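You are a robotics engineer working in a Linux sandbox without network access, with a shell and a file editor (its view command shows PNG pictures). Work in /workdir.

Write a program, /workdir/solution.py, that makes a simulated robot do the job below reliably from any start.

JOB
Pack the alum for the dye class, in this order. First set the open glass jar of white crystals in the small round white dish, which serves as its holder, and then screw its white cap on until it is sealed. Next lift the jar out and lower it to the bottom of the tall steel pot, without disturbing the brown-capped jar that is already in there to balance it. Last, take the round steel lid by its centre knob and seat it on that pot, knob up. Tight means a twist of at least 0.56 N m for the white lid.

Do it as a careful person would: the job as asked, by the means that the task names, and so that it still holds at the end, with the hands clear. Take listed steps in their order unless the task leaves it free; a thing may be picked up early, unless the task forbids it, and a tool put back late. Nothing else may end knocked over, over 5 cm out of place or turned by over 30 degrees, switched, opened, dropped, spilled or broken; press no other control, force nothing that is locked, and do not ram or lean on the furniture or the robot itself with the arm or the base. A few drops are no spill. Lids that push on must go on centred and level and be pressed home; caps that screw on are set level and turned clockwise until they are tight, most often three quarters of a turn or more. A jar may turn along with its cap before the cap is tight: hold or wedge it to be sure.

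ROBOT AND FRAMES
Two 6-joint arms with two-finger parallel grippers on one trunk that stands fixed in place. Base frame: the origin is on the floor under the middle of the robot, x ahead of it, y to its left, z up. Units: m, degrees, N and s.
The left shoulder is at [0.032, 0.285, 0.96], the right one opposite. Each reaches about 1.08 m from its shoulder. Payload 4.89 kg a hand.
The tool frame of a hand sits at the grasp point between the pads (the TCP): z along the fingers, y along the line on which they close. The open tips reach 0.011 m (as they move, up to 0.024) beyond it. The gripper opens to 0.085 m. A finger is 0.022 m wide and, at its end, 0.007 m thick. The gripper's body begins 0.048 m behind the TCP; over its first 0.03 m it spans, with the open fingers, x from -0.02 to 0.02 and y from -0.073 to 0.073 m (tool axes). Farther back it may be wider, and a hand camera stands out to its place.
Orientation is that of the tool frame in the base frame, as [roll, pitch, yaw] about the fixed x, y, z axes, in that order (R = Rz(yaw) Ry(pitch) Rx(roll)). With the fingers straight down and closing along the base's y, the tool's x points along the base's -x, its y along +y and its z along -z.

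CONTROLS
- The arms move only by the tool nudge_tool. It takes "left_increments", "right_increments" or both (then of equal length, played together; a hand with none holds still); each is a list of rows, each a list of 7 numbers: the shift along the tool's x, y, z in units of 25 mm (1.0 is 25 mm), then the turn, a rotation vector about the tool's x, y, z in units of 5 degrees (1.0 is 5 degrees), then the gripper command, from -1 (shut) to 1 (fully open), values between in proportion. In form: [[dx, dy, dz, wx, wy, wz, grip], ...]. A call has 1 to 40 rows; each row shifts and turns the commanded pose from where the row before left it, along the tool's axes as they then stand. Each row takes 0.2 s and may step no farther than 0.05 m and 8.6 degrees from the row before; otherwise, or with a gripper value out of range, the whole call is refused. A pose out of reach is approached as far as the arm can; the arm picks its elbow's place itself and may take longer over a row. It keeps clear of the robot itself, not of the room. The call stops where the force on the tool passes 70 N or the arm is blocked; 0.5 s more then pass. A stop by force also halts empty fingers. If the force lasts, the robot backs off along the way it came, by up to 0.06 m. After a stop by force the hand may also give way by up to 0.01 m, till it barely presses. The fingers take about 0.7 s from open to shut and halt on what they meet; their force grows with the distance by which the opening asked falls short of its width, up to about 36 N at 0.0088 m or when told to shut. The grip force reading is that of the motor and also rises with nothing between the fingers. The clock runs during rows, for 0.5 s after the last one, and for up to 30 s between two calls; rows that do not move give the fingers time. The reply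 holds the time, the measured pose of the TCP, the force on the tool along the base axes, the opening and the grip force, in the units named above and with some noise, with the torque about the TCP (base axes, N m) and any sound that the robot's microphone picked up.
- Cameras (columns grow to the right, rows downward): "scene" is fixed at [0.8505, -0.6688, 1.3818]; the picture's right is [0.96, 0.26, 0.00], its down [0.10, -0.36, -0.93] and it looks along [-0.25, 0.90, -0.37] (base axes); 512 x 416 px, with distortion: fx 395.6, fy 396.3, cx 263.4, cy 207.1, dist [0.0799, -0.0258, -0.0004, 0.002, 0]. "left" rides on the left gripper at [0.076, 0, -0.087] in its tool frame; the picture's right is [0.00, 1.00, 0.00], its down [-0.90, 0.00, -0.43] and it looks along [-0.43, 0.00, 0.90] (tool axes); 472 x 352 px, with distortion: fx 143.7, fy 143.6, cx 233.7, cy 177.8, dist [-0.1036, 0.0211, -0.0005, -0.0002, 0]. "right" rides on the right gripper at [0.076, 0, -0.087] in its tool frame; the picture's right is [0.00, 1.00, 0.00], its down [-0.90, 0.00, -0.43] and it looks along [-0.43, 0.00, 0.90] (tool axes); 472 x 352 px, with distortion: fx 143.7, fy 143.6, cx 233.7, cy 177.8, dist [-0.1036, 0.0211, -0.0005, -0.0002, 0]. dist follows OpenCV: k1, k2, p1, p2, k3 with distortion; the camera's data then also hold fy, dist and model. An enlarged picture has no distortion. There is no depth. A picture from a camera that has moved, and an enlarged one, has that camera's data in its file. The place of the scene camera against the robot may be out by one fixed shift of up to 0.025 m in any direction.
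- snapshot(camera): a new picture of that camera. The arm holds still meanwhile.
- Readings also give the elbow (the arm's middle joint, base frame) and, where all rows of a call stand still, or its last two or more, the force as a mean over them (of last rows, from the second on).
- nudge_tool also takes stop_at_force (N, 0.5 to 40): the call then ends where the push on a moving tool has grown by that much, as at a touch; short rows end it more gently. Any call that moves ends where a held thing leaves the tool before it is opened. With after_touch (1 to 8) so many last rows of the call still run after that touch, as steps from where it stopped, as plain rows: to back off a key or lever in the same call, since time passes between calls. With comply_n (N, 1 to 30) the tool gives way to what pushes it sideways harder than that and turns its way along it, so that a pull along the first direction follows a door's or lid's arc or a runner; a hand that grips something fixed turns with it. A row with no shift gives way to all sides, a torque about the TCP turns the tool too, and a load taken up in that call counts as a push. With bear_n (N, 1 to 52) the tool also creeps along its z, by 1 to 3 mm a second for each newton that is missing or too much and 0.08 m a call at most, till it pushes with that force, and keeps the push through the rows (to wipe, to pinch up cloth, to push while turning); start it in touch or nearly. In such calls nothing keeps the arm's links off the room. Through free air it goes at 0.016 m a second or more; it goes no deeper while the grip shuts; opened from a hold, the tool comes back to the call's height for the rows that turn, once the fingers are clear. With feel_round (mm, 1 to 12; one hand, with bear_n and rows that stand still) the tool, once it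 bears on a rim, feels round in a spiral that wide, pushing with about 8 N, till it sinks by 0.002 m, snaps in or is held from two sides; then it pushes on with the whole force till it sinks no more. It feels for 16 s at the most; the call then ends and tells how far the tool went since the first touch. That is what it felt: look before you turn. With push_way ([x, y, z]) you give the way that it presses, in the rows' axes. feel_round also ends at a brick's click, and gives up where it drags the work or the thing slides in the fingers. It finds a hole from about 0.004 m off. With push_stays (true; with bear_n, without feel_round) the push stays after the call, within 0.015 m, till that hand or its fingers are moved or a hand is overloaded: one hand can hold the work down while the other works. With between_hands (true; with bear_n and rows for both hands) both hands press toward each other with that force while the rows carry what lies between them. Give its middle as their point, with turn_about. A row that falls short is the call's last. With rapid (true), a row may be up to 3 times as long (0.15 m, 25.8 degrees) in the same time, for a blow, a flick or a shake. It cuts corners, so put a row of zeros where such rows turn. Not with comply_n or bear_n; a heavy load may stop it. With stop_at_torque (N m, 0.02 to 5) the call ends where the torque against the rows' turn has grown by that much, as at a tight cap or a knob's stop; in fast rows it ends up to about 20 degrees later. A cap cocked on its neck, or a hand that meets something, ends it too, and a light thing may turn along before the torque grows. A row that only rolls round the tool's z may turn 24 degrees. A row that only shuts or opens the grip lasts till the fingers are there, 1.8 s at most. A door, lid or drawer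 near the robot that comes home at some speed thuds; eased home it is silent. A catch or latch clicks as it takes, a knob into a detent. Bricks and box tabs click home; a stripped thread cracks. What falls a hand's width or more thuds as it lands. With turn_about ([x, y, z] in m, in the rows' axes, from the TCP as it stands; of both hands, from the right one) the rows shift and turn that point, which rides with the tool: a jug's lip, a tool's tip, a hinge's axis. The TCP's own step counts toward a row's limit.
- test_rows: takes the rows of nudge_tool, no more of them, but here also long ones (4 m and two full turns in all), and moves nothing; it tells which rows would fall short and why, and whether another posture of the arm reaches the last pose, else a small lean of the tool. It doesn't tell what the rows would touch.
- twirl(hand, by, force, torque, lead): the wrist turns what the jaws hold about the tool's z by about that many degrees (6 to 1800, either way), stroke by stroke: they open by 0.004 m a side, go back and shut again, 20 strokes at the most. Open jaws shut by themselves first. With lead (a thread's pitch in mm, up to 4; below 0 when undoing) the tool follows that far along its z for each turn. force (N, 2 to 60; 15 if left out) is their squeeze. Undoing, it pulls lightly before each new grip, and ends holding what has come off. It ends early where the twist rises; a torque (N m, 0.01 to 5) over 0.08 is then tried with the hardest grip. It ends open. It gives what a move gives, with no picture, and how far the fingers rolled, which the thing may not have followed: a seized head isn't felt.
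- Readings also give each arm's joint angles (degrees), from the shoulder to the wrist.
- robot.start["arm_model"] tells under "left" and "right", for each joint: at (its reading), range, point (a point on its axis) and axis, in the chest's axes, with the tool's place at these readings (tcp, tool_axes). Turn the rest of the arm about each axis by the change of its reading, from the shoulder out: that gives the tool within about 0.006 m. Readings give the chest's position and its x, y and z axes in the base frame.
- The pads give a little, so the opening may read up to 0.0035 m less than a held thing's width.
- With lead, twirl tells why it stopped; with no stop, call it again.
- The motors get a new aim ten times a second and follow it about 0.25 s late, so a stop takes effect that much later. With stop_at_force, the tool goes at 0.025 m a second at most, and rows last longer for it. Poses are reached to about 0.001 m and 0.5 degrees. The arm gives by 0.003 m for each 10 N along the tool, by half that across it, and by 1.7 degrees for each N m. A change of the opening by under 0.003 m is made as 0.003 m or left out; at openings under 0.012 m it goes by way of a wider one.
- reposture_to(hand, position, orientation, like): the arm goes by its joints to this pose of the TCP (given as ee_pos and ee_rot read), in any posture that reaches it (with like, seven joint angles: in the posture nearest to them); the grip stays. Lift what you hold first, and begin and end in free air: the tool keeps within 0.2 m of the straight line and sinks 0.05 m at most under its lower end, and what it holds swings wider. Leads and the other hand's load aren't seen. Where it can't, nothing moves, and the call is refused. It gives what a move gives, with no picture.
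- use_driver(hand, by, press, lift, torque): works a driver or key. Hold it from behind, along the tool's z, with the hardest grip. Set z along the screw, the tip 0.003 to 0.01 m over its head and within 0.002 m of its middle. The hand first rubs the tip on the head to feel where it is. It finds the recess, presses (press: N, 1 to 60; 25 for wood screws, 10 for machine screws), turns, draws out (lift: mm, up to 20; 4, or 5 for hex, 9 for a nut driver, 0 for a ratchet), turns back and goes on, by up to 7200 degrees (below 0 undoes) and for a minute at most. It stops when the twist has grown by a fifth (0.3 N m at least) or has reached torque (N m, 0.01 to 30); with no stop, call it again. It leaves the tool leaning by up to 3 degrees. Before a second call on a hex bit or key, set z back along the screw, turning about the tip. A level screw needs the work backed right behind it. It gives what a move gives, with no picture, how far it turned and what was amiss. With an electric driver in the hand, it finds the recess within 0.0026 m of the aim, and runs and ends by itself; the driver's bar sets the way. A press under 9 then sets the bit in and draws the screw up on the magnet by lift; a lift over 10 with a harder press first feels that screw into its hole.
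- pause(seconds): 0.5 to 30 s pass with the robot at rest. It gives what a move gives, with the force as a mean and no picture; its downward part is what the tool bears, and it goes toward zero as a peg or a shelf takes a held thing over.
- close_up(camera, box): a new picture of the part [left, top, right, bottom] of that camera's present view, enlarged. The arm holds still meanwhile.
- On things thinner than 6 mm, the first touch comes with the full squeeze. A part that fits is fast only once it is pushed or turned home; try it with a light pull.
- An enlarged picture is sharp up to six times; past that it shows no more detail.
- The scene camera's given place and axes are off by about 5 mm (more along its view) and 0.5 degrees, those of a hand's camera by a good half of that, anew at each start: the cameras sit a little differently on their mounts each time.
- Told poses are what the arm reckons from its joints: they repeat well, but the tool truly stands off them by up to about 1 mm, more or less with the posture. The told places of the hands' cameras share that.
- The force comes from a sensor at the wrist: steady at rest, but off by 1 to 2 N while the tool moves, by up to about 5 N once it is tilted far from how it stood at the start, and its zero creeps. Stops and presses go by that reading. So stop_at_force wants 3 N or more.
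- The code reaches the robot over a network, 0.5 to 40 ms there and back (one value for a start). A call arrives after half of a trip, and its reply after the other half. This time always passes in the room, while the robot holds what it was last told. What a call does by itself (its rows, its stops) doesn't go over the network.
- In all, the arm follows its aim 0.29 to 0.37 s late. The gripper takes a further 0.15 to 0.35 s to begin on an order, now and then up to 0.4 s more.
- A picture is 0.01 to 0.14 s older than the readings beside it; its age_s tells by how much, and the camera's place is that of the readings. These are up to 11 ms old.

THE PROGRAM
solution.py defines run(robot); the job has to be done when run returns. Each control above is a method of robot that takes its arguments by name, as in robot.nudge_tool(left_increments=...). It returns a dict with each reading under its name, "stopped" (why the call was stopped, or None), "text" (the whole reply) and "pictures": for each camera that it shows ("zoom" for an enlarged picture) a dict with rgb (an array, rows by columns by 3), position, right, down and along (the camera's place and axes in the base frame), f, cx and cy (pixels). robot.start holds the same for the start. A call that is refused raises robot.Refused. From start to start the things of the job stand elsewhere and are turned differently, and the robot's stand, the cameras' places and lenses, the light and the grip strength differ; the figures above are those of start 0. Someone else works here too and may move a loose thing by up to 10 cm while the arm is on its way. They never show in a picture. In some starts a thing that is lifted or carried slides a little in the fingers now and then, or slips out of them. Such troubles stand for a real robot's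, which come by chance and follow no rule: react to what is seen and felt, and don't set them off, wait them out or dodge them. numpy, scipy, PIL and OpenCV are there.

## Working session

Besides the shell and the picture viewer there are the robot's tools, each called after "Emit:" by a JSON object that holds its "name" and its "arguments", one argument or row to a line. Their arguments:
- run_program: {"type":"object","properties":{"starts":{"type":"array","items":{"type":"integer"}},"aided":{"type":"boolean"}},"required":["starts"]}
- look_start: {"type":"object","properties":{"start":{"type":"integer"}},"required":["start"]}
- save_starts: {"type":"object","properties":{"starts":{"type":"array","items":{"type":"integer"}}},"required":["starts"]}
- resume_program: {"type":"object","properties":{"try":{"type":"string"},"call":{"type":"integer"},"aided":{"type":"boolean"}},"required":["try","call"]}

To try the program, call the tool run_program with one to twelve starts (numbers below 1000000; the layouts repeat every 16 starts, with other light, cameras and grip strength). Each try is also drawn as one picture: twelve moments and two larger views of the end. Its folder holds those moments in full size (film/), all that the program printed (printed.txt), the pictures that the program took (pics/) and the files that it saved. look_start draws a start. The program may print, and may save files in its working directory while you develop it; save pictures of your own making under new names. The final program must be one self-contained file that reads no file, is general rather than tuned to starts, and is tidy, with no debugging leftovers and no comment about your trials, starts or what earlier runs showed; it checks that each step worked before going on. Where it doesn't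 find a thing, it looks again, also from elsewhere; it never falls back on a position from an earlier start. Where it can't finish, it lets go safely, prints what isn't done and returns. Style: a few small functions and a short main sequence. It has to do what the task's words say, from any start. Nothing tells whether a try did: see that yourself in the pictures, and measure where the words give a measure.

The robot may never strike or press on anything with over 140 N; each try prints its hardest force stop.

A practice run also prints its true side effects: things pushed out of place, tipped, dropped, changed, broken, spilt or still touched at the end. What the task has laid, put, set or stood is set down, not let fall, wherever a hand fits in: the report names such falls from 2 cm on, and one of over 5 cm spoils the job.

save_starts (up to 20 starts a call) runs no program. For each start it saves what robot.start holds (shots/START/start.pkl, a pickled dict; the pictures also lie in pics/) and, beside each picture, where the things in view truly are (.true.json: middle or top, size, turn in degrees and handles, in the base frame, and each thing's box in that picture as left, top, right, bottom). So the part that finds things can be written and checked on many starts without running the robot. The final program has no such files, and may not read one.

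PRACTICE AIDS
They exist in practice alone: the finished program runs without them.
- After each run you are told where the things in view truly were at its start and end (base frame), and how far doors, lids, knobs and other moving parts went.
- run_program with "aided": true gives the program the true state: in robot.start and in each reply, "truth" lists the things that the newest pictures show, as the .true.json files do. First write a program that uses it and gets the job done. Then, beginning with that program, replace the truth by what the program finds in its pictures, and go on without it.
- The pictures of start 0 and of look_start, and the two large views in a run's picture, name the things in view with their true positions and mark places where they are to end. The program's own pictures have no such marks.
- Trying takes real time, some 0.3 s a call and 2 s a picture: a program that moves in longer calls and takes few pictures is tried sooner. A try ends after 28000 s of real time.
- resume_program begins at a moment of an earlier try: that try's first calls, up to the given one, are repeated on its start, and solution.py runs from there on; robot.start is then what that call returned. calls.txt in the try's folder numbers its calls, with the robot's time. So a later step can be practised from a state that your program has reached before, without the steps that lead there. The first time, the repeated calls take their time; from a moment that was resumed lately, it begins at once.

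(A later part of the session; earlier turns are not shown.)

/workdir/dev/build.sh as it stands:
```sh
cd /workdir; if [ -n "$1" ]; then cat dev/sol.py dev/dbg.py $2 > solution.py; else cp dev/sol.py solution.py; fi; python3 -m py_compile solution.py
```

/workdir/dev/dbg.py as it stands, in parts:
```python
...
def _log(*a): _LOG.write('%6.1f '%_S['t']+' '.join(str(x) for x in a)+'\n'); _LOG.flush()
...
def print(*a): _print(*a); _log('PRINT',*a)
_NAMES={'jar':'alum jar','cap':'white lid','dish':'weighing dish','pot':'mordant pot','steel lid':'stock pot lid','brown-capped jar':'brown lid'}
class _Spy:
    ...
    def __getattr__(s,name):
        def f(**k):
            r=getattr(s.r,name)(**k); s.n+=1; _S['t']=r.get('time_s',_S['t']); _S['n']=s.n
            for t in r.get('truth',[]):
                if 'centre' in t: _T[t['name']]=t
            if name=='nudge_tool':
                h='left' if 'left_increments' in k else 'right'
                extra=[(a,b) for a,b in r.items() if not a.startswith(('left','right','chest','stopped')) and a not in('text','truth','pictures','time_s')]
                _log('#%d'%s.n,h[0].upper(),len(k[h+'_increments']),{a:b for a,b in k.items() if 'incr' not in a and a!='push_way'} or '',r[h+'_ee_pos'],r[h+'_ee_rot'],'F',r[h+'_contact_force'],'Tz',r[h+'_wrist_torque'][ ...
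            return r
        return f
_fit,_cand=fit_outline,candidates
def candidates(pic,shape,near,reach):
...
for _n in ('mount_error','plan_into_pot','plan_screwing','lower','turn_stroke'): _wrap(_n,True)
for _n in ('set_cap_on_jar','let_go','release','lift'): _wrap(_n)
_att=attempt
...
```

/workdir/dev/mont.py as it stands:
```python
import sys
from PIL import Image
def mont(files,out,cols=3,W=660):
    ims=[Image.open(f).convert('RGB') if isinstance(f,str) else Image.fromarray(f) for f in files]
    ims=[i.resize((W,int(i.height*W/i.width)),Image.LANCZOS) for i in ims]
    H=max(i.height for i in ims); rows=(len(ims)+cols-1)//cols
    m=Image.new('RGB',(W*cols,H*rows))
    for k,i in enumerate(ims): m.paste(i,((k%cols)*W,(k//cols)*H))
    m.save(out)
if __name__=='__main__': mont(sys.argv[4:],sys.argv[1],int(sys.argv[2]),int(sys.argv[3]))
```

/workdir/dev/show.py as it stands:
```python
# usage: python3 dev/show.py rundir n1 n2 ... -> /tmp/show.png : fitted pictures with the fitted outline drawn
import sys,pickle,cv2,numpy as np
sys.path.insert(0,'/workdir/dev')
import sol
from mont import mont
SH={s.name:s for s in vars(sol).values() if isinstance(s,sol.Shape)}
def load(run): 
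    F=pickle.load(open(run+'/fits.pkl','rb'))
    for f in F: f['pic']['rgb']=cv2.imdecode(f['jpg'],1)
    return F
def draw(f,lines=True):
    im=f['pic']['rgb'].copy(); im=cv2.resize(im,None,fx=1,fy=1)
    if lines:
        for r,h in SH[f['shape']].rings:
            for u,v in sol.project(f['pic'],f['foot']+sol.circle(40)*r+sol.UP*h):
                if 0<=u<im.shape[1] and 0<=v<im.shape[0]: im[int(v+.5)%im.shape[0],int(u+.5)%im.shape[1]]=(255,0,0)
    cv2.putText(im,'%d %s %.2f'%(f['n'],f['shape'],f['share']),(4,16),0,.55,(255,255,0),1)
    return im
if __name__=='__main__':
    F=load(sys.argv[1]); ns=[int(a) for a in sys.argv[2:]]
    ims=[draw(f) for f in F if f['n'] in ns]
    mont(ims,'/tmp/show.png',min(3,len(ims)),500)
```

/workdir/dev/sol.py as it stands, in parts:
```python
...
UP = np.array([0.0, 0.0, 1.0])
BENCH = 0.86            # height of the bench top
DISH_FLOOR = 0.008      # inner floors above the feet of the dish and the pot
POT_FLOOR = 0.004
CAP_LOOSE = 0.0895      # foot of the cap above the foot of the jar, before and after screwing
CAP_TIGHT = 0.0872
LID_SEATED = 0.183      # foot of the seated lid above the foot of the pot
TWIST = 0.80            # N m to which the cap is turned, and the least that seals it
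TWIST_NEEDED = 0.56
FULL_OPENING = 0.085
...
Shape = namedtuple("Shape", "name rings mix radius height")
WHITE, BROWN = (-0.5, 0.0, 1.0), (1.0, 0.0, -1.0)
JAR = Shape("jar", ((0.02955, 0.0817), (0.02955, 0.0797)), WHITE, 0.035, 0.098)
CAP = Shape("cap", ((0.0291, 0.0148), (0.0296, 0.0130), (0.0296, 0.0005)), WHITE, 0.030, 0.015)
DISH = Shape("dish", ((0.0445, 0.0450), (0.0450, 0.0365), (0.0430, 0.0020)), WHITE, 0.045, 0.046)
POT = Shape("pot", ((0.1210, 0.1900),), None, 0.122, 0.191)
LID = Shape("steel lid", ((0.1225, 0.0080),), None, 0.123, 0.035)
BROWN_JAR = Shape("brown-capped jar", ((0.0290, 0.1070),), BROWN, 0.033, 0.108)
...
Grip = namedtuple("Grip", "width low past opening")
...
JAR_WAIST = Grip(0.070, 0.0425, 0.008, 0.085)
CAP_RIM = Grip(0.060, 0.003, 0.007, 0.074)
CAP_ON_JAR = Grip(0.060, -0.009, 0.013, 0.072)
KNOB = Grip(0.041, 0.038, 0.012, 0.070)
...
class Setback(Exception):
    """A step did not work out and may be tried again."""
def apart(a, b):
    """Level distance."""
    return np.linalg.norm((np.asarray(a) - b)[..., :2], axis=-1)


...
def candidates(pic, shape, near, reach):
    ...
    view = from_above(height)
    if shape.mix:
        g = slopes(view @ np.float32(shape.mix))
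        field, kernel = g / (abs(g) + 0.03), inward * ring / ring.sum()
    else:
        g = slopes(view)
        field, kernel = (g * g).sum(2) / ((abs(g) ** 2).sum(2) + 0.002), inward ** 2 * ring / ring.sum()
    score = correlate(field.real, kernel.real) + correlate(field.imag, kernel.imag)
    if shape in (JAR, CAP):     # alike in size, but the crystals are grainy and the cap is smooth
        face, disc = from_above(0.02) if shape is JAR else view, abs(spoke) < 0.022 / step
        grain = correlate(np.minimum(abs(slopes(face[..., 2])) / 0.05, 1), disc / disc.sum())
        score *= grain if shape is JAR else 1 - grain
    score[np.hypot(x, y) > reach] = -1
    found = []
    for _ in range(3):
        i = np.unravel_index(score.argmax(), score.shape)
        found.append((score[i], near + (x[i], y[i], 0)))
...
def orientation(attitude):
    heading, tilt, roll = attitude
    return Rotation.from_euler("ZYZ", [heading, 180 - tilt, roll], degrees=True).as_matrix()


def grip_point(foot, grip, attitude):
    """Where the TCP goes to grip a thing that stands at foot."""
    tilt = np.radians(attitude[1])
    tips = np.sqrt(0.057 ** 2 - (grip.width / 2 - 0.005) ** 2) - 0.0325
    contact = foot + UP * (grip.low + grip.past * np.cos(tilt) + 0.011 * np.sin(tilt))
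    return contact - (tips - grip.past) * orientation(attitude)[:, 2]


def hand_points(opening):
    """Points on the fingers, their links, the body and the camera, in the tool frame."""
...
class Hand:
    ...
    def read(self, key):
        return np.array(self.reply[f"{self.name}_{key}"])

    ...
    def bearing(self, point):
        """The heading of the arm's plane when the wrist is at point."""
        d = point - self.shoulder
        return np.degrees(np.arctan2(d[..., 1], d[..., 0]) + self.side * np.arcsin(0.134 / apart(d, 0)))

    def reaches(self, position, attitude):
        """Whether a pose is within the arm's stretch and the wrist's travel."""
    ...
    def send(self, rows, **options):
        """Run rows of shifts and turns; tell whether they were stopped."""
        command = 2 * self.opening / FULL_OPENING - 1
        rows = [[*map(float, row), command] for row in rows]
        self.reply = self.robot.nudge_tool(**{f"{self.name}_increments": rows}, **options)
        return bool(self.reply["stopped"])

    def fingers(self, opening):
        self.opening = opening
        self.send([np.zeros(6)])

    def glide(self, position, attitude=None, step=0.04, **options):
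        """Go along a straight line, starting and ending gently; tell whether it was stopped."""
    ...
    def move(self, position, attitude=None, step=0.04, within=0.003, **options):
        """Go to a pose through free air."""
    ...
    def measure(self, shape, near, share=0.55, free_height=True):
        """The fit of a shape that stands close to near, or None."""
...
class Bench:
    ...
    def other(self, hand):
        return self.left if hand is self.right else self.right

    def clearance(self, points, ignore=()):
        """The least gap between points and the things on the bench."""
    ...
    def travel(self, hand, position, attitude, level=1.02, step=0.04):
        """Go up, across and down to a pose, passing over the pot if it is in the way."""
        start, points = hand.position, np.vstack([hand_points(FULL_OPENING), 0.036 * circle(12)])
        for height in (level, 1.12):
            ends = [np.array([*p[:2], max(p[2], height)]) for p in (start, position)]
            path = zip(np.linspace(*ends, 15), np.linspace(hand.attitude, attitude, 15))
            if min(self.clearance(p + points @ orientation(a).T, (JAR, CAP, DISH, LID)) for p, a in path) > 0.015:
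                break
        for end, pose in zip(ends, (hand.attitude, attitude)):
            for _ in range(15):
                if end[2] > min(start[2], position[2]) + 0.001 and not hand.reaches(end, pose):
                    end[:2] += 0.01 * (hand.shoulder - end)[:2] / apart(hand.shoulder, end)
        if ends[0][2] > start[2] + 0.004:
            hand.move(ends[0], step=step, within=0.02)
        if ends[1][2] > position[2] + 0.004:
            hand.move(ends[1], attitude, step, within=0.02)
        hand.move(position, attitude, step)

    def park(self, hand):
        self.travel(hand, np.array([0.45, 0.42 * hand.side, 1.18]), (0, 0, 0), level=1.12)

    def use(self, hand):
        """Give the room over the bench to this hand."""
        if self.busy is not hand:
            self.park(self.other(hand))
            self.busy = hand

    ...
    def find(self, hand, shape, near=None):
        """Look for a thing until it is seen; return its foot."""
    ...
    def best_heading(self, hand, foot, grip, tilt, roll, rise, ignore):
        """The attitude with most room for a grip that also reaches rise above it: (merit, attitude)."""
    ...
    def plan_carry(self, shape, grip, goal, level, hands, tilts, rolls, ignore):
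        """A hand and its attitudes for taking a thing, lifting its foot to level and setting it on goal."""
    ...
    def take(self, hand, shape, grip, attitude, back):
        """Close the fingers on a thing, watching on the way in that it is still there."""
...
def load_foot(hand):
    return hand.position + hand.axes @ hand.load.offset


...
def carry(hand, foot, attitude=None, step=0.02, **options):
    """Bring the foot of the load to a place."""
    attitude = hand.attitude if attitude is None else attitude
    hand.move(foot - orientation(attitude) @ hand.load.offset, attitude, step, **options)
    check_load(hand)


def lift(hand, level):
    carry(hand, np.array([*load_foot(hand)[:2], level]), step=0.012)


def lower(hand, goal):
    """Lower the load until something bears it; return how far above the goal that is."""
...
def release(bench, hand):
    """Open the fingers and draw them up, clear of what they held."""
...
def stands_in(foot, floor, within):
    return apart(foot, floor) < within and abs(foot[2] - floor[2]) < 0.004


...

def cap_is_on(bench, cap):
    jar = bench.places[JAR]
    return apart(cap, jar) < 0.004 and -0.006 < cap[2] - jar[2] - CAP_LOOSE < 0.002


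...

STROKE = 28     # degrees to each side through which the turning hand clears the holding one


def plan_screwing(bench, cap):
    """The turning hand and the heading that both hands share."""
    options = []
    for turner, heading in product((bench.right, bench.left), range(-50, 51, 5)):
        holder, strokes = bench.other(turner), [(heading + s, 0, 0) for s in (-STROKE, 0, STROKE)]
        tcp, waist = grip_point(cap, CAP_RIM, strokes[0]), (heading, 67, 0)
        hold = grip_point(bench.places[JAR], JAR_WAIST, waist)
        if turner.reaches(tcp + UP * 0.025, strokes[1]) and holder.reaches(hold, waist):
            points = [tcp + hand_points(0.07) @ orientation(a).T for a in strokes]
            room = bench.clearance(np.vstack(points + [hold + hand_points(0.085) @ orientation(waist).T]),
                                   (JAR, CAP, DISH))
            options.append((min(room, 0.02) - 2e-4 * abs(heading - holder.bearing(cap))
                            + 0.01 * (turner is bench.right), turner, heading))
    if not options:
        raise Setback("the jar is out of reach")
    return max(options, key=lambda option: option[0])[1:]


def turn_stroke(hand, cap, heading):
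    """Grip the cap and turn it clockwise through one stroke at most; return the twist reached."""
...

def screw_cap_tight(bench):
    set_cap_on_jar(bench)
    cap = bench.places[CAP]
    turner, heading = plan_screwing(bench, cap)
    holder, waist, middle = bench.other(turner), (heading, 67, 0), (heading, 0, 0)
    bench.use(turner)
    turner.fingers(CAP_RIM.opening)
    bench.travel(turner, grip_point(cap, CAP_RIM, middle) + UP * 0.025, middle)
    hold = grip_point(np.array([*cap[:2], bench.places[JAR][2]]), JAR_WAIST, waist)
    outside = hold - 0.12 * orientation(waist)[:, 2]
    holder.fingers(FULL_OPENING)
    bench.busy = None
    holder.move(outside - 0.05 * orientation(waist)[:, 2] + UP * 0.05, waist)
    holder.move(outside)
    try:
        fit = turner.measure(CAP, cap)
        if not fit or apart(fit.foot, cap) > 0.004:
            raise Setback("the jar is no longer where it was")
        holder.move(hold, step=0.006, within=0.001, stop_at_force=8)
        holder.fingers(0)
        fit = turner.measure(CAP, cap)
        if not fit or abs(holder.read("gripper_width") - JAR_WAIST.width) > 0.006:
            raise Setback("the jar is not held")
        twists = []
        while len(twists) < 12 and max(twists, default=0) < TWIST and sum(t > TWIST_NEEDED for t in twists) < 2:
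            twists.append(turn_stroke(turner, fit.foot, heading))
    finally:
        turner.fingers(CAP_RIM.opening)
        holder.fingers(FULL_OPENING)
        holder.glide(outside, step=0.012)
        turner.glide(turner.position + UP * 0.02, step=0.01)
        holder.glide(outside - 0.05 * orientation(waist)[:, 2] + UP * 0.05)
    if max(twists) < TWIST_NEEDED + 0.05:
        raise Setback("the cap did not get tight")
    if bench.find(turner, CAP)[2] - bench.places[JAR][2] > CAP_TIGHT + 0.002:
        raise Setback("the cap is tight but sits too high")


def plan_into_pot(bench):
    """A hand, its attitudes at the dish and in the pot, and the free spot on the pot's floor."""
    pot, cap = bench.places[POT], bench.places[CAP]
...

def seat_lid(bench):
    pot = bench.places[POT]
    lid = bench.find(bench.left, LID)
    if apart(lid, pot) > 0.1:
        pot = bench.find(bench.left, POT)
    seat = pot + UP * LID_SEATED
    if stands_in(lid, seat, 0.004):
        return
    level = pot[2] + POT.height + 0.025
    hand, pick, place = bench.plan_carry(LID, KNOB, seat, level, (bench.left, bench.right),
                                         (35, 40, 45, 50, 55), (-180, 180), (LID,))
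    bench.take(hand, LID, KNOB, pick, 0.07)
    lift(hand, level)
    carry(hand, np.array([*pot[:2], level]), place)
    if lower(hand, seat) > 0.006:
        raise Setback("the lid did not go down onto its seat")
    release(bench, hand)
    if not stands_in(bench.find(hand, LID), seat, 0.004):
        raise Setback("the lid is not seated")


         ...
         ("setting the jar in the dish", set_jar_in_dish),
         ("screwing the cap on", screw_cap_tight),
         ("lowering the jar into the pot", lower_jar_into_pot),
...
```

View /tmp/show.png

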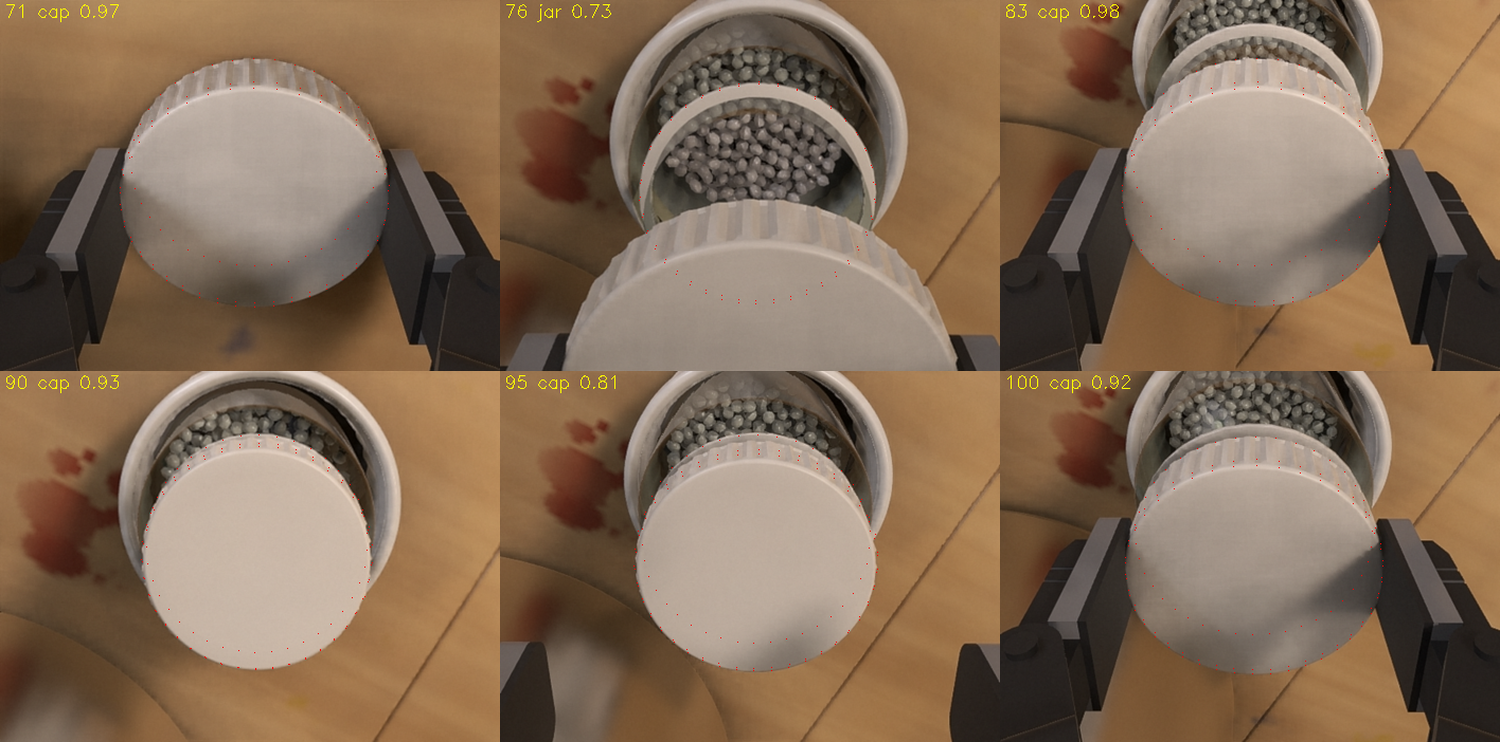

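```bash
cd /workdir
python3 - <<'EOF'
s=open('dev/sol.py').read()
def rep(a,b,n=1):
    global s
    assert s.count(a)==n,(a,s.count(a))
    s=s.replace(a,b)
rep('''CAP_LOOSE = 0.0895      # foot of the cap above the foot of the jar, before and after screwing
CAP_TIGHT = 0.0872
''','''CAP_SEATED = 0.0895     # foot of the cap, where its thread begins, above the foot of the jar
''')
rep('''DISH = Shape(''','''CLOSED_JAR = Shape("closed jar", ((0.0291, 0.1020), (0.0296, 0.1002), (0.02955, 0.0797)), WHITE, 0.035, 0.103)
DISH = Shape(''')
rep('CAP_ON_JAR = Grip(0.060, -0.009, 0.013, 0.072)','JAR_TOP = Grip(0.060, 0.0782, 0.013, 0.072)')
rep('if shape in (JAR, CAP):     # alike','if shape in (JAR, CAP, CLOSED_JAR):     # alike')
rep('(JAR, CAP, DISH, LID))','(JAR, CLOSED_JAR, CAP, DISH, LID))')
a=s.index('def cap_is_on'); b=s.index('STROKE = 28')
s=s[:a]+'''def cap_is_on(bench, hand):
    """Whether the cap lies over the neck of the jar, as low as its thread lets it."""
    cap = bench.find(hand, CAP)
    fit = cap[2] > BENCH + 0.05 and bench.busy.measure(CLOSED_JAR, cap - UP * CAP_SEATED)
    if not fit or abs(fit.foot[2] - bench.places[JAR][2]) > 0.006:
        return False
    bench.places[CLOSED_JAR] = np.array([*fit.foot[:2], bench.places.pop(JAR)[2]])
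    del bench.places[CAP]
    return True


def set_cap_on_jar(bench):
    if cap_is_on(bench, bench.right):
        return
    if bench.places[CAP][2] < BENCH + 0.05:
        bench.find(bench.right, JAR)
    jar = bench.places[JAR]
    level = jar[2] + JAR.height + 0.06
    hand, pick, place = bench.plan_carry(CAP, CAP_RIM, jar + UP * CAP_SEATED, level,
                                         (bench.right, bench.left), (0, 10, 20), (0,), (CAP,))
    bench.take(hand, CAP, CAP_RIM, pick, 0.05)
    lift(hand, level - 0.04)
    carry(hand, np.array([*jar[:2], level]), place)
    fit = hand.measure(JAR, jar, share=0.3, free_height=False)
    if not fit:
        raise Setback("the jar is no longer where it was")
    bench.places[JAR] = fit.foot
    seat, down = fit.foot + UP * CAP_SEATED, [*map(float, -UP @ hand.axes)]
    lower(hand, seat)
    for feeling in ({}, {"feel_round": 4}):
        if load_foot(hand)[2] - seat[2] > 0.002:
            hand.send([np.zeros(6)] * 12, bear_n=8, push_way=down, **feeling)
    if load_foot(hand)[2] - seat[2] > 0.004:
        raise Setback("the cap did not sink over the neck")
    release(bench, hand)
    if not cap_is_on(bench, hand):
        raise Setback("the cap does not sit on the neck")


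'''+s[b:]
a=s.index('def plan_screwing'); b=s.index('def seat_lid')
t=s[a:b]
t=t.replace('def plan_screwing(bench, cap):','def plan_screwing(bench, jar):')
t=t.replace('tcp, waist = grip_point(cap, CAP_RIM, strokes[0])','tcp, waist = grip_point(jar + UP * CAP_SEATED, CAP_RIM, strokes[0])')
t=t.replace('grip_point(bench.places[JAR], JAR_WAIST, waist)','grip_point(jar, JAR_WAIST, waist)').replace('(JAR, CAP, DISH))','(CLOSED_JAR, DISH))').replace('holder.bearing(cap)','holder.bearing(jar)')
a2=t.index('def screw_cap_tight'); 
t=t[:a2]+'''def screw_cap_tight(bench):
    jar = np.array([*bench.find(bench.busy, CLOSED_JAR)[:2], bench.places[DISH][2] + DISH_FLOOR])
    turner, heading = plan_screwing(bench, jar)
    holder, waist, middle = bench.other(turner), (heading, 67, 0), (heading, 0, 0)
    bench.use(turner)
    turner.fingers(CAP_RIM.opening)
    bench.travel(turner, grip_point(jar + UP * CAP_SEATED, CAP_RIM, middle) + UP * 0.025, middle)
    hold = grip_point(jar, JAR_WAIST, waist)
    outside = hold - 0.12 * orientation(waist)[:, 2]
    holder.fingers(FULL_OPENING)
    holder.move(outside - 0.05 * orientation(waist)[:, 2] + UP * 0.05, waist)
    holder.move(outside)
    try:
        fit = turner.measure(CLOSED_JAR, jar)
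        if not fit or apart(fit.foot, jar) > 0.004:
            raise Setback("the jar is no longer where it was")
        holder.move(hold, step=0.006, within=0.001, stop_at_force=8)
        holder.fingers(0)
        fit = turner.measure(CLOSED_JAR, jar, share=0.4)
        if not fit or abs(holder.read("gripper_width") - JAR_WAIST.width) > 0.006:
            raise Setback("the jar is not held")
        cap, twists = np.array([*fit.foot[:2], jar[2] + CAP_SEATED]), []
        while len(twists) < 12 and max(twists, default=0) < TWIST and sum(t > TWIST_NEEDED for t in twists) < 2:
            twists.append(turn_stroke(turner, cap, heading))
    finally:
        turner.fingers(CAP_RIM.opening)
        holder.fingers(FULL_OPENING)
        holder.glide(outside, step=0.012)
        turner.glide(turner.position + UP * 0.02, step=0.01)
        holder.glide(outside - 0.05 * orientation(waist)[:, 2] + UP * 0.05)
        bench.park(holder)
    if max(twists) < TWIST_NEEDED + 0.05:
        raise Setback("the cap did not get tight")
    if not stands_in(bench.find(turner, CLOSED_JAR), jar, 0.008):
        raise Setback("the cap is tight but sits too high")


def plan_into_pot(bench):
    """A hand, its attitudes at the dish and in the pot, and the free spot on the pot's floor."""
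    pot, jar = bench.places[POT], bench.places[CLOSED_JAR]
    spots = np.array([pot + (x, y, POT_FLOOR) for x, y in product(np.arange(-0.06, 0.061, 0.0075), repeat=2)])
    room = np.minimum(POT.radius - 0.005 - apart(spots, pot),
                      apart(spots, bench.places[BROWN_JAR]) - BROWN_JAR.radius - 0.003) - JAR.radius
    spots, room = spots[room > 0.005], room[room > 0.005]
    options = []
    for hand, tilt, roll in product((bench.left, bench.right), range(25, 51, 5), (-180, 180)):
        merit, pick = bench.best_heading(hand, jar, JAR_TOP, tilt, roll, 0.21, (CLOSED_JAR,))
        for swing in range(-70, 71, 10) if merit > 0 else ():
            attitude = (hand.bearing(pot) + swing, tilt, roll)
            tcp = grip_point(spots, JAR_TOP, attitude)
            able = hand.reaches(tcp, attitude) & hand.reaches(tcp + UP * 0.125, attitude)
            if able.any() and hand.reaches(grip_point(pot_mouth(bench, hand), JAR_TOP, attitude), attitude):
                points = tcp[able, None] + hand_points(JAR_TOP.opening) @ orientation(attitude).T
                gaps = np.minimum(room[able], bench.clearance(points, (CLOSED_JAR,)))
                options.append((gaps.max() - 1e-4 * tilt - 2e-5 * abs(swing), hand, pick, attitude,
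                                spots[able][gaps.argmax()]))
    if not options:
        raise Setback("no free spot in the pot is within reach")
    return max(options, key=lambda option: option[0])[1:]


def pot_mouth(bench, hand):
    """Where the jar's foot goes before it is lowered: over the pot, on the side of this arm."""
    pot = bench.places[POT]
    return pot + 0.04 * (hand.shoulder - pot) * (1, 1, 0) / apart(hand.shoulder, pot) + UP * (POT.height + 0.022)


def jar_is_in_pot(bench, hand):
    return stands_in(bench.find(hand, CLOSED_JAR), bench.places[POT] + UP * POT_FLOOR, POT.radius - JAR.radius)


def lower_jar_into_pot(bench):
    pot = bench.find(bench.busy, POT)
    bench.find(bench.busy, BROWN_JAR, pot)
    if jar_is_in_pot(bench, bench.busy):
        return
    hand, pick, place, spot = plan_into_pot(bench)
    mouth = pot_mouth(bench, hand)
    bench.take(hand, CLOSED_JAR, JAR_TOP, pick, 0.06)
    lift(hand, mouth[2])
    carry(hand, mouth, place)
    fit = hand.measure(POT, pot, share=0.25, free_height=False)
    if not fit or apart(fit.foot, pot) > 0.008:
        raise Setback("the pot is no longer where it was")
    carry(hand, spot + UP * 0.122, step=0.006, stop_at_force=6)
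    if lower(hand, spot) > 0.006:
        raise Setback("the jar did not reach the bottom of the pot")
    release(bench, hand)
    hand.move(hand.position + UP * 0.095, step=0.012, within=0.01)
    if not jar_is_in_pot(bench, hand):
        raise Setback("the jar does not stand on the bottom of the pot")


'''
s=s[:a]+t+s[b:]
rep('''         ("screwing the cap on", screw_cap_tight),''','''         ("setting the cap on the jar", set_cap_on_jar),
         ("screwing the cap tight", screw_cap_tight),''')
open('dev/sol.py','w').write(s)
d=open('dev/dbg.py').read()
d=d.replace("'jar':'alum jar',","'jar':'alum jar','closed jar':'alum jar',").replace("('set_cap_on_jar','let_go'","('let_go'")
d=d.replace("            return r\n        return f\n_fit","                if 'feel_round' in k: _log(r['text'][:400])\n            return r\n        return f\n_fit")
open('dev/dbg.py','w').write(d)
EOF
sh dev/build.sh dbg
```

```text
(no output)
```

Emit:
{"name": "run_program", "arguments": {
  "starts": [0],
  "aided": true
}}

```text
start 0: the program ran to its end; ended at 615 s after 286 calls; force stops 0; side effects: none; picture: runs/011_start0/film.png
truly, at the start (base frame, m): alum jar middle [0.619, -0.065, 0.909], turned 104.0 degrees; weighing dish top [0.687, 0.059, 0.868], turned 27.0 degrees; mordant pot middle [0.887, 0.02, 0.956], turned -91.0 degrees; stock pot lid middle [0.746, 0.407, 0.89], turned -71.0 degrees
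truly, at the end (base frame, m): alum jar middle [0.685, 0.06, 0.917], turned 112.0 degrees; weighing dish top [0.687, 0.059, 0.868], turned 27.0 degrees; mordant pot middle [0.887, 0.02, 0.956], turned -91.0 degrees; stock pot lid middle [0.746, 0.407, 0.89], turned -71.0 degrees; sponge middle [0.7, -0.61, 0.876]
truly, parts that move: woad dye bottle pump slides from 0 (shut) to 13 (open) mm: -0 at the start, -0 to -0 on the way, -0 at the end; dye bench second drawer slides from 0 (shut) to 340 (open) mm: 0 at the start, 0 to 0 on the way, 0 at the end; weld dye bottle pump slides from 0 (shut) to 13 (open) mm: -0 at the start, -0 to -0 on the way, -0 at the end; dye bench third drawer slides from 0 (shut) to 340 (open) mm: 0 at the start, 0 to 0 on the way, 0 at the end
Setback in lowering the jar into the pot: the closed jar has slipped
Setback in lowering the jar into the pot: the closed jar has slipped
Setback in lowering the jar into the pot: the closed jar has slipped
Setback in lowering the jar into the pot: the closed jar has slipped
Setback in lowering the jar into the pot: the closed jar has slipped
Not done: lowering the jar into the pot, seating the lid on the pot
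```

```bash
cd /workdir; cat > dev/lg.sh <<'EOF'
# compact log view: lg.sh run from to
sed -n "$2,$3p" /workdir/runs/$1/log.txt | sed -e 's/STOP stopped in row \([0-9]*\).*/STOP \1/' -e "s/{'stop_at_force': \([0-9]*\)}/sf\1/" -e 's/, / /g' | cut -c1-${4:-200}
EOF
grep -n "=====" runs/011_start0/log.txt; sh dev/lg.sh 011_start0 92 215
```

```text
1:   0.0 ===== finding the things
33:  73.5 ===== setting the jar in the dish
69: 118.0 ===== setting the cap on the jar
100: 159.7 ===== screwing the cap tight
160: 265.0 ===== lowering the jar into the pot
328: 598.9 ===== drawing back
332: 613.7 ===== drawing back
 153.6 == lower -> -0.0017809027313272496
 153.6 == release
 155.1 #83 R 1  [0.6871 0.0576 0.978] [-180.0 0.0 -152.4] F [-0.3 0.1 0.2] Tz 0.01 w 0.0741 q 54.8 -0.1  
 156.8 #84 R 5  [0.6871 0.0576 1.0021] [180.0 0.0 -152.9] F [0.1 0.1 -0.7] Tz -0.01 w 0.0741 q 52.2 0.4  
 157.8 #85 R 2  [0.687 0.0579 1.0198] [-180.0 0.0 -152.4] F [0.3 -0.2 -0.3] Tz 0.02 w 0.0741 q 49.8 -0.1  
 159.7 #86 R 6  [0.6877 0.0571 1.141] [-180.0 0.0 -152.4] F [0.1 0.3 -0.1] Tz 0.0 w 0.0741 q 24.8 -0.1  
 159.7    fit #87 cap free score 0.64 share 0.91 [0.686  0.0572 0.9605] err [-1.  -0.8  3.5] tilt 0
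 159.7    fit #88 closed jar free score 0.66 share 0.96 [0.6872 0.0577 0.8709] err [ 0.2 -0.3  2.9] tilt 0
 159.7 ===== screwing the cap tight
 160.9 #89 R 2  [0.6873 0.0579 1.14] [-180.0 0.0 -152.4] F [-0.2 0.0 -0.3] Tz 0.0 w 0.0736 q 24.9 -0.1  
 160.9    fit #90 closed jar free score 0.63 share 0.95 [0.6872 0.0576 0.8701] err [ 0.2 -0.4  2.1] tilt 0
 160.9 == plan_screwing -> ['right' -20]
 161.9 #91 R 1  [0.6873 0.0578 1.14] [-180.0 0.0 -152.4] F [0.0 0.0 -0.2] Tz -0.01 w 0.0736 q 24.9 -0.1  
 165.0 #92 R 12  [0.6872 0.0575 1.0199] [-179.9 0.3 159.8] F [0.1 0.0 0.1] Tz 0.02 w 0.0736 q 49.9 47.8  
 166.1 #93 R 2  [0.6872 0.0576 1.0043] [179.8 0.0 159.8] F [0.2 0.3 0.1] Tz 0.01 w 0.0741 q 52.1 47.6  
 167.0 #94 L 1  [0.4482 0.4187 1.1799] [-179.9 0.1 -179.6] F [-0.1 -0.3 0.1] Tz 0.0 w 0.0851 q 98.9 -19.7  
 171.7 #95 L 20  [0.5335 0.1137 1.0429] [-179.9 67.1 160.2] F [-1.4 1.3 1.5] Tz -0.11 w 0.0851 q 137.6 -0.5  
 173.4 #96 L 5  [0.5761 0.0975 0.9736] [179.8 67.2 159.9] F [-1.7 0.9 1.8] Tz -0.06 w 0.0851 q 132.4 -0.5  
 173.4    fit #97 closed jar free score 0.51 share 0.99 [0.6878 0.0578 0.8691] err [ 0.8 -0.2  1.1] tilt 0
 180.7 #98 L 32 sf8 [0.6796 0.0599 0.9263] [-179.5 66.8 160.6] F [-1.7 1.0 1.1] Tz -0.07 w 0.0851 q 114.6 -0.1  
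 182.9 #99 L 1  [0.6795 0.0599 0.9264] [-179.5 66.9 160.4] F [-1.3 0.9 4.1] Tz -0.06 w 0.0683 q 114.6 -0.2  
 182.9    fit #100 closed jar free score 0.55 share 1.00 [0.6878 0.057  0.8691] err [ 0.8 -0.   1.1] tilt 0
 185.2 #101 R 8  [0.6879 0.0567 0.9784] [-179.8 -0.1 -171.9] F [-0.2 0.4 -0.5] Tz 0.02 w 0.0741 q 54.7 19.3  
 187.4 #102 R 1  [0.6874 0.0571 0.9791] [-180.0 -0.1 -171.9] F [0.2 0.4 -0.2] Tz 0.02 w 0.0584 q 54.7 19.3  
 190.8 #103 R 14 {'bear_n': 6 'stop_at_torque': 0.3} [0.6874 0.057 0.9782] [-180.0 -0.1 132.3] F [-2.6 -1.6 5.5] Tz 0.07 w 0.0584 q 54.9 75.2  
 192.6 #104 R 1  [0.6872 0.057 0.9784] [179.9 0.0 132.2] F [0.2 0.1 0.0] Tz 0.01 w 0.0683 q 55.1 75.2  
 192.6 == turn_stroke -> 0.0
 195.8 #105 R 13  [0.6879 0.0568 0.9755] [-179.8 -0.2 -172.1] F [0.1 0.3 0.4] Tz 0.0 w 0.0683 q 54.7 19.6  
 196.9 #106 R 2  [0.6879 0.0568 0.9791] [-179.8 -0.2 -172.1] F [-0.2 0.3 -0.5] Tz -0.01 w 0.0683 q 54.4 19.6  
 199.1 #107 R 1  [0.6881 0.0573 0.9793] [180.0 -0.2 -171.9] F [0.6 0.1 -0.3] Tz 0.0 w 0.0591 q 54.4 19.4  
 202.6 #108 R 14 {'bear_n': 6 'stop_at_torque': 0.3} [0.688 0.0566 0.9786] [-179.9 -0.2 132.2] F [-2.9 -0.9 5.8] Tz 0.08 w 0.0591 q 54.6 75.1  
 204.1 #109 R 1  [0.6878 0.0565 0.9787] [-180.0 -0.2 132.2] F [-0.3 0.7 -0.2] Tz 0.02 w 0.0681 q 54.8 75.2  
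 204.1 == turn_stroke -> 0.0
 207.3 #110 R 13  [0.6879 0.0571 0.9753] [-179.9 0.2 -172.0] F [0.2 -0.1 -0.3] Tz -0.01 w 0.0681 q 55.2 19.5  
 208.4 #111 R 2  [0.6879 0.0569 0.9786] [-179.9 0.2 -172.1] F [0.2 0.3 -0.5] Tz 0.0 w 0.0681 q 54.9 19.5  
 210.6 #112 R 1  [0.6878 0.0573 0.979] [-180.0 0.1 -172.0] F [0.4 0.4 0.0] Tz -0.01 w 0.0596 q 54.8 19.5  
 214.0 #113 R 14 {'bear_n': 6 'stop_at_torque': 0.3} [0.6878 0.0567 0.9784] [-179.9 0.1 132.0] F [-2.6 -1.6 5.8] Tz 0.06 w 0.0596 q 54.7 75.4  
 215.8 #114 R 1  [0.6876 0.0566 0.9785] [180.0 0.1 132.0] F [0.4 -0.1 -0.1] Tz 0.0 w 0.0683 q 54.9 75.5  
 215.8 == turn_stroke -> 0.0
 219.2 #115 R 14  [0.6879 0.0571 0.9749] [-179.9 -0.2 -172.1] F [0.0 0.1 0.1] Tz 0.02 w 0.0683 q 54.9 19.6  
 220.3 #116 R 2  [0.6877 0.0572 0.979] [-179.9 -0.2 -172.2] F [0.0 0.2 -0.4] Tz 0.01 w 0.0683 q 54.5 19.6  
 222.3 #117 R 1  [0.6876 0.0571 0.9793] [179.8 -0.1 -172.1] F [0.1 2.3 -0.3] Tz 0.0 w 0.0596 q 54.7 19.5  
 225.8 #118 R 14 {'bear_n': 6 'stop_at_torque': 0.3} [0.6877 0.0569 0.9786] [180.0 -0.2 132.2] F [-2.6 -0.8 5.8] Tz 0.07 w 0.0596 q 54.8 75.2  
 227.3 #119 R 1  [0.6874 0.0568 0.9788] [179.9 -0.1 132.2] F [0.5 -0.1 0.1] Tz 0.01 w 0.0683 q 55.0 75.2  
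 227.3 == turn_stroke -> 0.0
 230.6 #120 R 13  [0.6876 0.0568 0.9759] [179.8 -0.1 -172.2] F [0.1 0.2 0.0] Tz 0.01 w 0.0683 q 55.1 19.6  
 231.6 #121 R 2  [0.6885 0.0572 0.9787] [-179.7 -0.1 -172.2] F [0.2 0.0 -0.2] Tz 0.01 w 0.0683 q 54.3 19.7  
 233.6 #122 R 1  [0.6883 0.0576 0.9791] [-179.8 0.0 -171.7] F [0.4 0.3 2.8] Tz 0.03 w 0.0591 q 54.4 19.2  
 235.8 #123 R 14 {'bear_n': 6 'stop_at_torque': 0.3} [0.6881 0.0571 0.9788] [-179.9 0.0 160.2] F [0.8 1.0 1.0] Tz -0.47 w 0.0591 q 54.6 47.2 STOP 9
 236.9 #124 R 2  [0.688 0.0568 0.9788] [-179.8 0.0 159.8] F [0.0 -0.4 -0.3] Tz 0.08 w 0.0591 q 54.6 47.7  
 238.0 #125 R 2  [0.6877 0.0567 0.9788] [-179.8 0.0 158.6] F [0.0 -0.5 -0.3] Tz 0.49 w 0.0591 q 54.6 48.8  
 239.1 #126 R 2  [0.6877 0.0567 0.9788] [-179.8 0.0 156.8] F [0.0 -0.4 0.1] Tz 0.55 w 0.0591 q 54.6 50.7  
 240.1 #127 R 2  [0.6879 0.0567 0.9788] [-179.8 0.0 154.9] F [-0.5 -1.0 0.0] Tz 0.62 w 0.0591 q 54.5 52.6  
 241.2 #128 R 2  [0.6878 0.0566 0.9788] [-179.8 0.0 152.8] F [-0.3 -1.4 -0.2] Tz 0.7 w 0.0591 q 54.6 54.7  
 242.3 #129 R 2  [0.6881 0.0566 0.9788] [-179.7 -0.1 150.9] F [-2.0 -1.7 -0.1] Tz 0.76 w 0.0591 q 54.3 56.5  
 243.4 #130 R 2  [0.6878 0.0564 0.9787] [-179.8 0.0 149.3] F [-0.6 -0.5 0.1] Tz 0.83 w 0.0591 q 54.6 58.2  
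 244.7 #131 R 1  [0.6882 0.0568 0.9788] [-179.8 0.0 147.8] F [0.3 0.0 -0.2] Tz 0.0 w 0.0681 q 54.5 59.7  
 244.7 == turn_stroke -> 0.82
 245.8 #132 R 1  [0.6882 0.0568 0.9788] [-179.8 0.0 147.8] F [0.4 -0.2 -0.1] Tz 0.0 w 0.0741 q 54.5 59.7  
 247.0 #133 L 1  [0.6793 0.06 0.9264] [-179.6 67.0 159.8] F [-1.1 1.3 1.6] Tz -0.13 w 0.0849 q 114.7 -0.5  
 250.9 #134 L 16  [0.576 0.0975 0.9727] [-179.6 67.0 160.3] F [-1.1 1.2 1.3] Tz -0.13 w 0.0849 q 132.4 -0.4  
 252.6 #135 R 5  [0.6884 0.057 0.9988] [-179.8 0.0 149.3] F [0.3 -0.4 0.0] Tz 0.0 w 0.0741 q 52.2 58.2  
 254.3 #136 L 5  [0.5333 0.113 1.0427] [-179.6 67.0 160.3] F [-1.1 1.0 1.2] Tz -0.1 w 0.0849 q 137.6 -0.4  
 255.8 #137 L 4  [0.5333 0.1128 1.121] [179.1 67.1 159.5] F [-0.9 1.4 1.1] Tz -0.17 w 0.0849 q 132.7 -0.6  
 260.5 #138 L 20  [0.4504 0.42 1.1797] [179.9 -0.2 179.9] F [0.4 -0.3 -0.3] Tz 0.0 w 0.0849 q 98.5 -20.1  
 261.6 #139 R 2  [0.6881 0.0566 1.0197] [179.6 0.0 149.2] F [-0.3 -0.3 -0.2] Tz 0.0 w 0.0741 q 50.3 58.1  
 265.0 #140 R 14  [0.687 0.0585 1.1421] [179.9 -0.2 -152.3] F [-0.3 -0.5 0.2] Tz -0.01 w 0.0741 q 23.4 -0.2  
 265.0    fit #141 closed jar free score 0.67 share 0.93 [0.6878 0.0572 0.8659] err [ 0.8  0.2 -2.1] tilt 0
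 265.0 ===== lowering the jar into the pot
 267.9 #142 R 9  [0.7987 -0.012 1.2496] [-179.7 25.1 -160.3] F [0.8 0.5 0.8] Tz 0.01 w 0.0741 q 28.5 0.2  
 267.9    fit #143 pot free score 0.77 share 0.92 [0.889  0.0195 0.8596] err [ 2.  -0.5 -0.4] tilt 0
 269.3 #144 R 3  [0.7922 -0.0145 1.2476] [179.9 20.2 -160.4] F [0.4 0.3 0.4] Tz 0.02 w 0.0741 q 18.0 0.2  
 269.3    fit #145 brown-capped jar free score 0.13 share 0.52 [0.8904 0.0322 0.8642] err [ -1.6 -46.8   4.2] tilt 0
 269.3    wide #146 brown-capped jar [(0.73 [0.894 0.078 0.86]) (0.29 [0.907 0.064 0.86]) (0.29 [0.841 -0.025 0.86])]
 269.3    fit #147 brown-capped jar free score 0.72 share 0.85 [0.8928 0.0781 0.8583] err [ 0.8 -0.9 -1.7] tilt 0
 271.7 #148 R 8  [0.6871 0.0565 1.1386] [-180.0 -0.2 -152.3] F [0.4 0.0 0.1] Tz -0.01 w 0.0741 q 25.3 -0.3  
 271.7    fit #149 closed jar free score 0.64 share 0.94 [0.6874 0.0572 0.8659] err [ 0.4  0.2 -2.1] tilt 0
 271.7 == plan_into_pot -> ['left' [-39.3867 35.0 -180.0] [-67.4133 35.0 -180.0] [0.904 -0.0255 0.8636]]
 277.4 #150 R 22  [0.4494 -0.4196 1.1799] [-179.8 0.0 179.9] F [-0.4 -0.1 0.3] Tz 0.01 w 0.0741 q 98.7 -19.8  
 278.7 #151 L 1  [0.4503 0.42 1.1799] [179.9 -0.2 179.9] F [-0.3 -0.3 -0.2] Tz -0.01 w 0.072 q 98.5 -20.0  
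 285.2 #152 L 29  [0.5544 0.2506 1.1009] [-162.5 -0.1 -109.9] F [-1.1 0.3 0.5] Tz 0.0 w 0.072 q 108.4 72.3  
 291.7 #153 L 29  [0.659 0.0818 1.0195] [-179.7 -34.8 -39.4] F [-1.4 1.3 1.1] Tz -0.04 w 0.072 q 105.5 157.8  
 292.8 #154 L 2  [0.6593 0.0811 1.0152] [179.9 -35.2 -39.2] F [-1.5 1.1 1.2] Tz -0.01 w 0.072 q 106.0 158.0  
 292.8    fit #155 closed jar free score 0.43 share 0.88 [0.6874 0.0572 0.8671] err [ 0.4  0.2 -0.9] tilt 0
 293.9 #156 L 2  [0.6575 0.0803 1.0161] [179.9 -35.2 -39.3] F [-1.2 1.0 0.9] Tz -0.03 w 0.072 q 106.1 158.1  
 295.0 #157 L 2  [0.6582 0.0817 1.0162] [179.9 -35.2 -39.2] F [-1.2 1.0 0.9] Tz -0.03 w 0.072 q 106.1 158.0  
 299.1 #158 L 17 sf5 [0.6848 0.0594 0.9663] [-179.7 -34.8 -39.5] F [-1.4 0.8 1.0] Tz -0.01 w 0.072 q 103.2 159.2  
 299.1    fit #159 closed jar fixed score 0.26 share 0.62 [0.6872 0.0569 0.8671] err [ 0.2 -0.1 -0.9] tilt 0
 301.1 #160 L 1  [0.6848 0.0594 0.9664] [179.9 -34.7 -39.5] F [-1.4 0.8 0.9] Tz 0.0 w 0.0591 q 103.0 159.0  
 301.1    fit #161 closed jar free score 0.18 share 0.59 [0.6884 0.0566 0.8691] err [ 1.4 -1.4  1.1] tilt 0
 301.1 == lift
 307.3 #162 L 27  [0.6844 0.0593 1.17] [-180.0 -34.7 -39.5] F [-1.2 0.7 -1.8] Tz -0.03 w 0.0591 q 85.2 159.0  
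 307.3    fit #163 closed jar free score 0.06 share 0.69 [0.687  0.0568 1.0696] err [-0.  -0.2 -1.4] tilt 0
 307.3 PRINT Setback in lowering the jar into the pot: the closed jar has slipped
 307.3 == let_go
 312.9 #164 L 24 sf5 [0.6842 0.0598 1.1108] [-179.9 -35.3 -39.6] F [-1.1 0.4 -1.0] Tz 0.01 w 0.0591 q 92.4 159.1  
 318.1 #165 L 23 sf5 [0.6849 0.0599 1.0527] [-179.9 -35.3 -39.1] F [-1.2 0.4 -0.7] Tz 0.02 w 0.0591 q 97.7 159.6  
 323.6 #166 L 24 sf5 [0.6835 0.061 0.9932] [179.9 -34.6 -39.5] F [-1.3 0.4 -0.9] Tz 0.02 w 0.0591 q 101.8 158.9  
 326.8 #167 L 24 sf5 [0.6834 0.0604 0.9667] [-179.9 -35.3 -39.6] F [-0.9 0.3 1.9] Tz 0.01 w 0.0591 q 103.7 159.0 STOP 13
 326.8 == release
 328.1 #168 L 1  [0.6834 0.0604 0.9667] [-179.9 -35.3 -39.6] F [-1.5 0.7 1.1] Tz 0.02 w 0.072 q 103.7 159.0  
 330.0 #169 L 6  [0.6834 0.0608 1.0038] [180.0 -34.8 -39.2] F [-1.7 0.5 0.2] Tz 0.02 w 0.072 q 101.2 159.3  
 331.1 #170 L 2  [0.6835 0.0605 1.0197] [180.0 -34.8 -39.2] F [-1.1 0.5 0.6] Tz -0.01 w 0.072 q 100.1 159.3  
 336.6 #171 L 24  [0.7416 0.055 1.1343] [-149.8 -0.3 -118.6] F [-0.9 0.2 0.5] Tz -0.01 w 0.072 q 76.1 79.3  
 342.1 #172 L 24  [0.7998 0.047 1.2484] [179.9 25.1 162.7] F [-0.8 0.2 0.2] Tz -0.02 w 0.072 q 35.2 0.2  
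 342.1    fit #173 pot free score 0.80 share 0.92 [0.8885 0.0193 0.8597] err [ 1.5 -0.7 -0.3] tilt 0
 343.6 #174 L 3  [0.7907 0.05 1.2487] [180.0 20.0 162.6] F [-0.6 0.0 0.5] Tz -0.01 w 0.072 q 26.9 0.0  
 343.6    fit #175 brown-capped jar free score 0.01 share 0.55 [0.8721 0.019  0.8603] err [-19.9 -60.    0.3] tilt 0
 343.6    wide #176 brown-capped jar [(0.71 [0.892 0.079 0.86]) (0.35 [0.922 0.079 0.86]) (0.35 [0.826 0.034 0.86])]
 343.6    fit #177 brown-capped jar free score 0.72 share 0.89 [0.8929 0.0787 0.8571] err [ 0.9 -0.3 -2.9] tilt 0
 345.9 #178 L 7  [0.6882 0.0579 1.1424] [179.6 0.0 160.6] F [-0.2 0.0 0.4] Tz 0.0 w 0.072 q 48.3 0.0  
 345.9    fit #179 closed jar free score 0.67 share 0.94 [0.6868 0.0581 0.8665] err [-0.2  0.1 -1.5] tilt 0
 345.9 == plan_into_pot -> ['left' [-39.328 35.0 -180.0] [-67.4392 35.0 -180.0] [0.9035 -0.0257 0.8637]]
 347.7 #180 L 1  [0.6883 0.0578 1.1423] [179.6 -0.1 160.6] F [-0.2 -0.1 0.1] Tz 0.0 w 0.072 q 48.2 0.0  
 353.8 #181 L 27  [0.6727 0.069 1.0809] [-162.3 0.0 -119.6] F [-0.4 0.1 0.4] Tz 0.0 w 0.072 q 82.6 78.5  
 359.9 #182 L 27  [0.658 0.0819 1.0202] [179.6 -34.7 -39.2] F [-1.4 0.4 1.0] Tz 0.03 w 0.072 q 105.4 157.8  
 360.9 #183 L 2  [0.6576 0.0817 1.0153] [-179.9 -35.0 -39.4] F [-1.2 0.3 1.2] Tz 0.03 w 0.072 q 106.1 157.8  
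 360.9    fit #184 closed jar free score 0.44 share 0.90 [0.6871 0.058  0.8673] err [ 0.1  0.  -0.7] tilt 0
 362.1 #185 L 2  [0.6573 0.0827 1.0163] [-180.0 -34.9 -39.4] F [-1.1 0.2 0.9] Tz 0.01 w 0.072 q 106.1 157.7  
 363.2 #186 L 2  [0.6582 0.082 1.0163] [179.7 -35.3 -38.7] F [-1.3 0.7 1.1] Tz -0.01 w 0.072 q 106.2 158.4  
 367.2 #187 L 16 sf5 [0.6854 0.0599 0.967] [-179.9 -35.0 -39.4] F [-1.3 0.9 0.8] Tz 0.0 w 0.072 q 103.1 159.1  
 367.2    fit #188 closed jar fixed score 0.25 share 0.64 [0.6871 0.0576 0.8673] err [ 0.1 -0.4 -0.7] tilt 0
 369.2 #189 L 1  [0.6853 0.0599 0.9672] [180.0 -35.0 -39.4] F [-1.3 0.8 0.8] Tz 0.0 w 0.0591 q 103.2 159.1  
 369.2    fit #190 closed jar free score 0.17 share 0.56 [0.6882 0.0571 0.8697] err [ 1.2 -0.9  1.7] tilt 0
```

```bash
cd /workdir; python3 dev/show.py runs/011_start0 141 155 159 161 163 147
```

```text
(no output)
```

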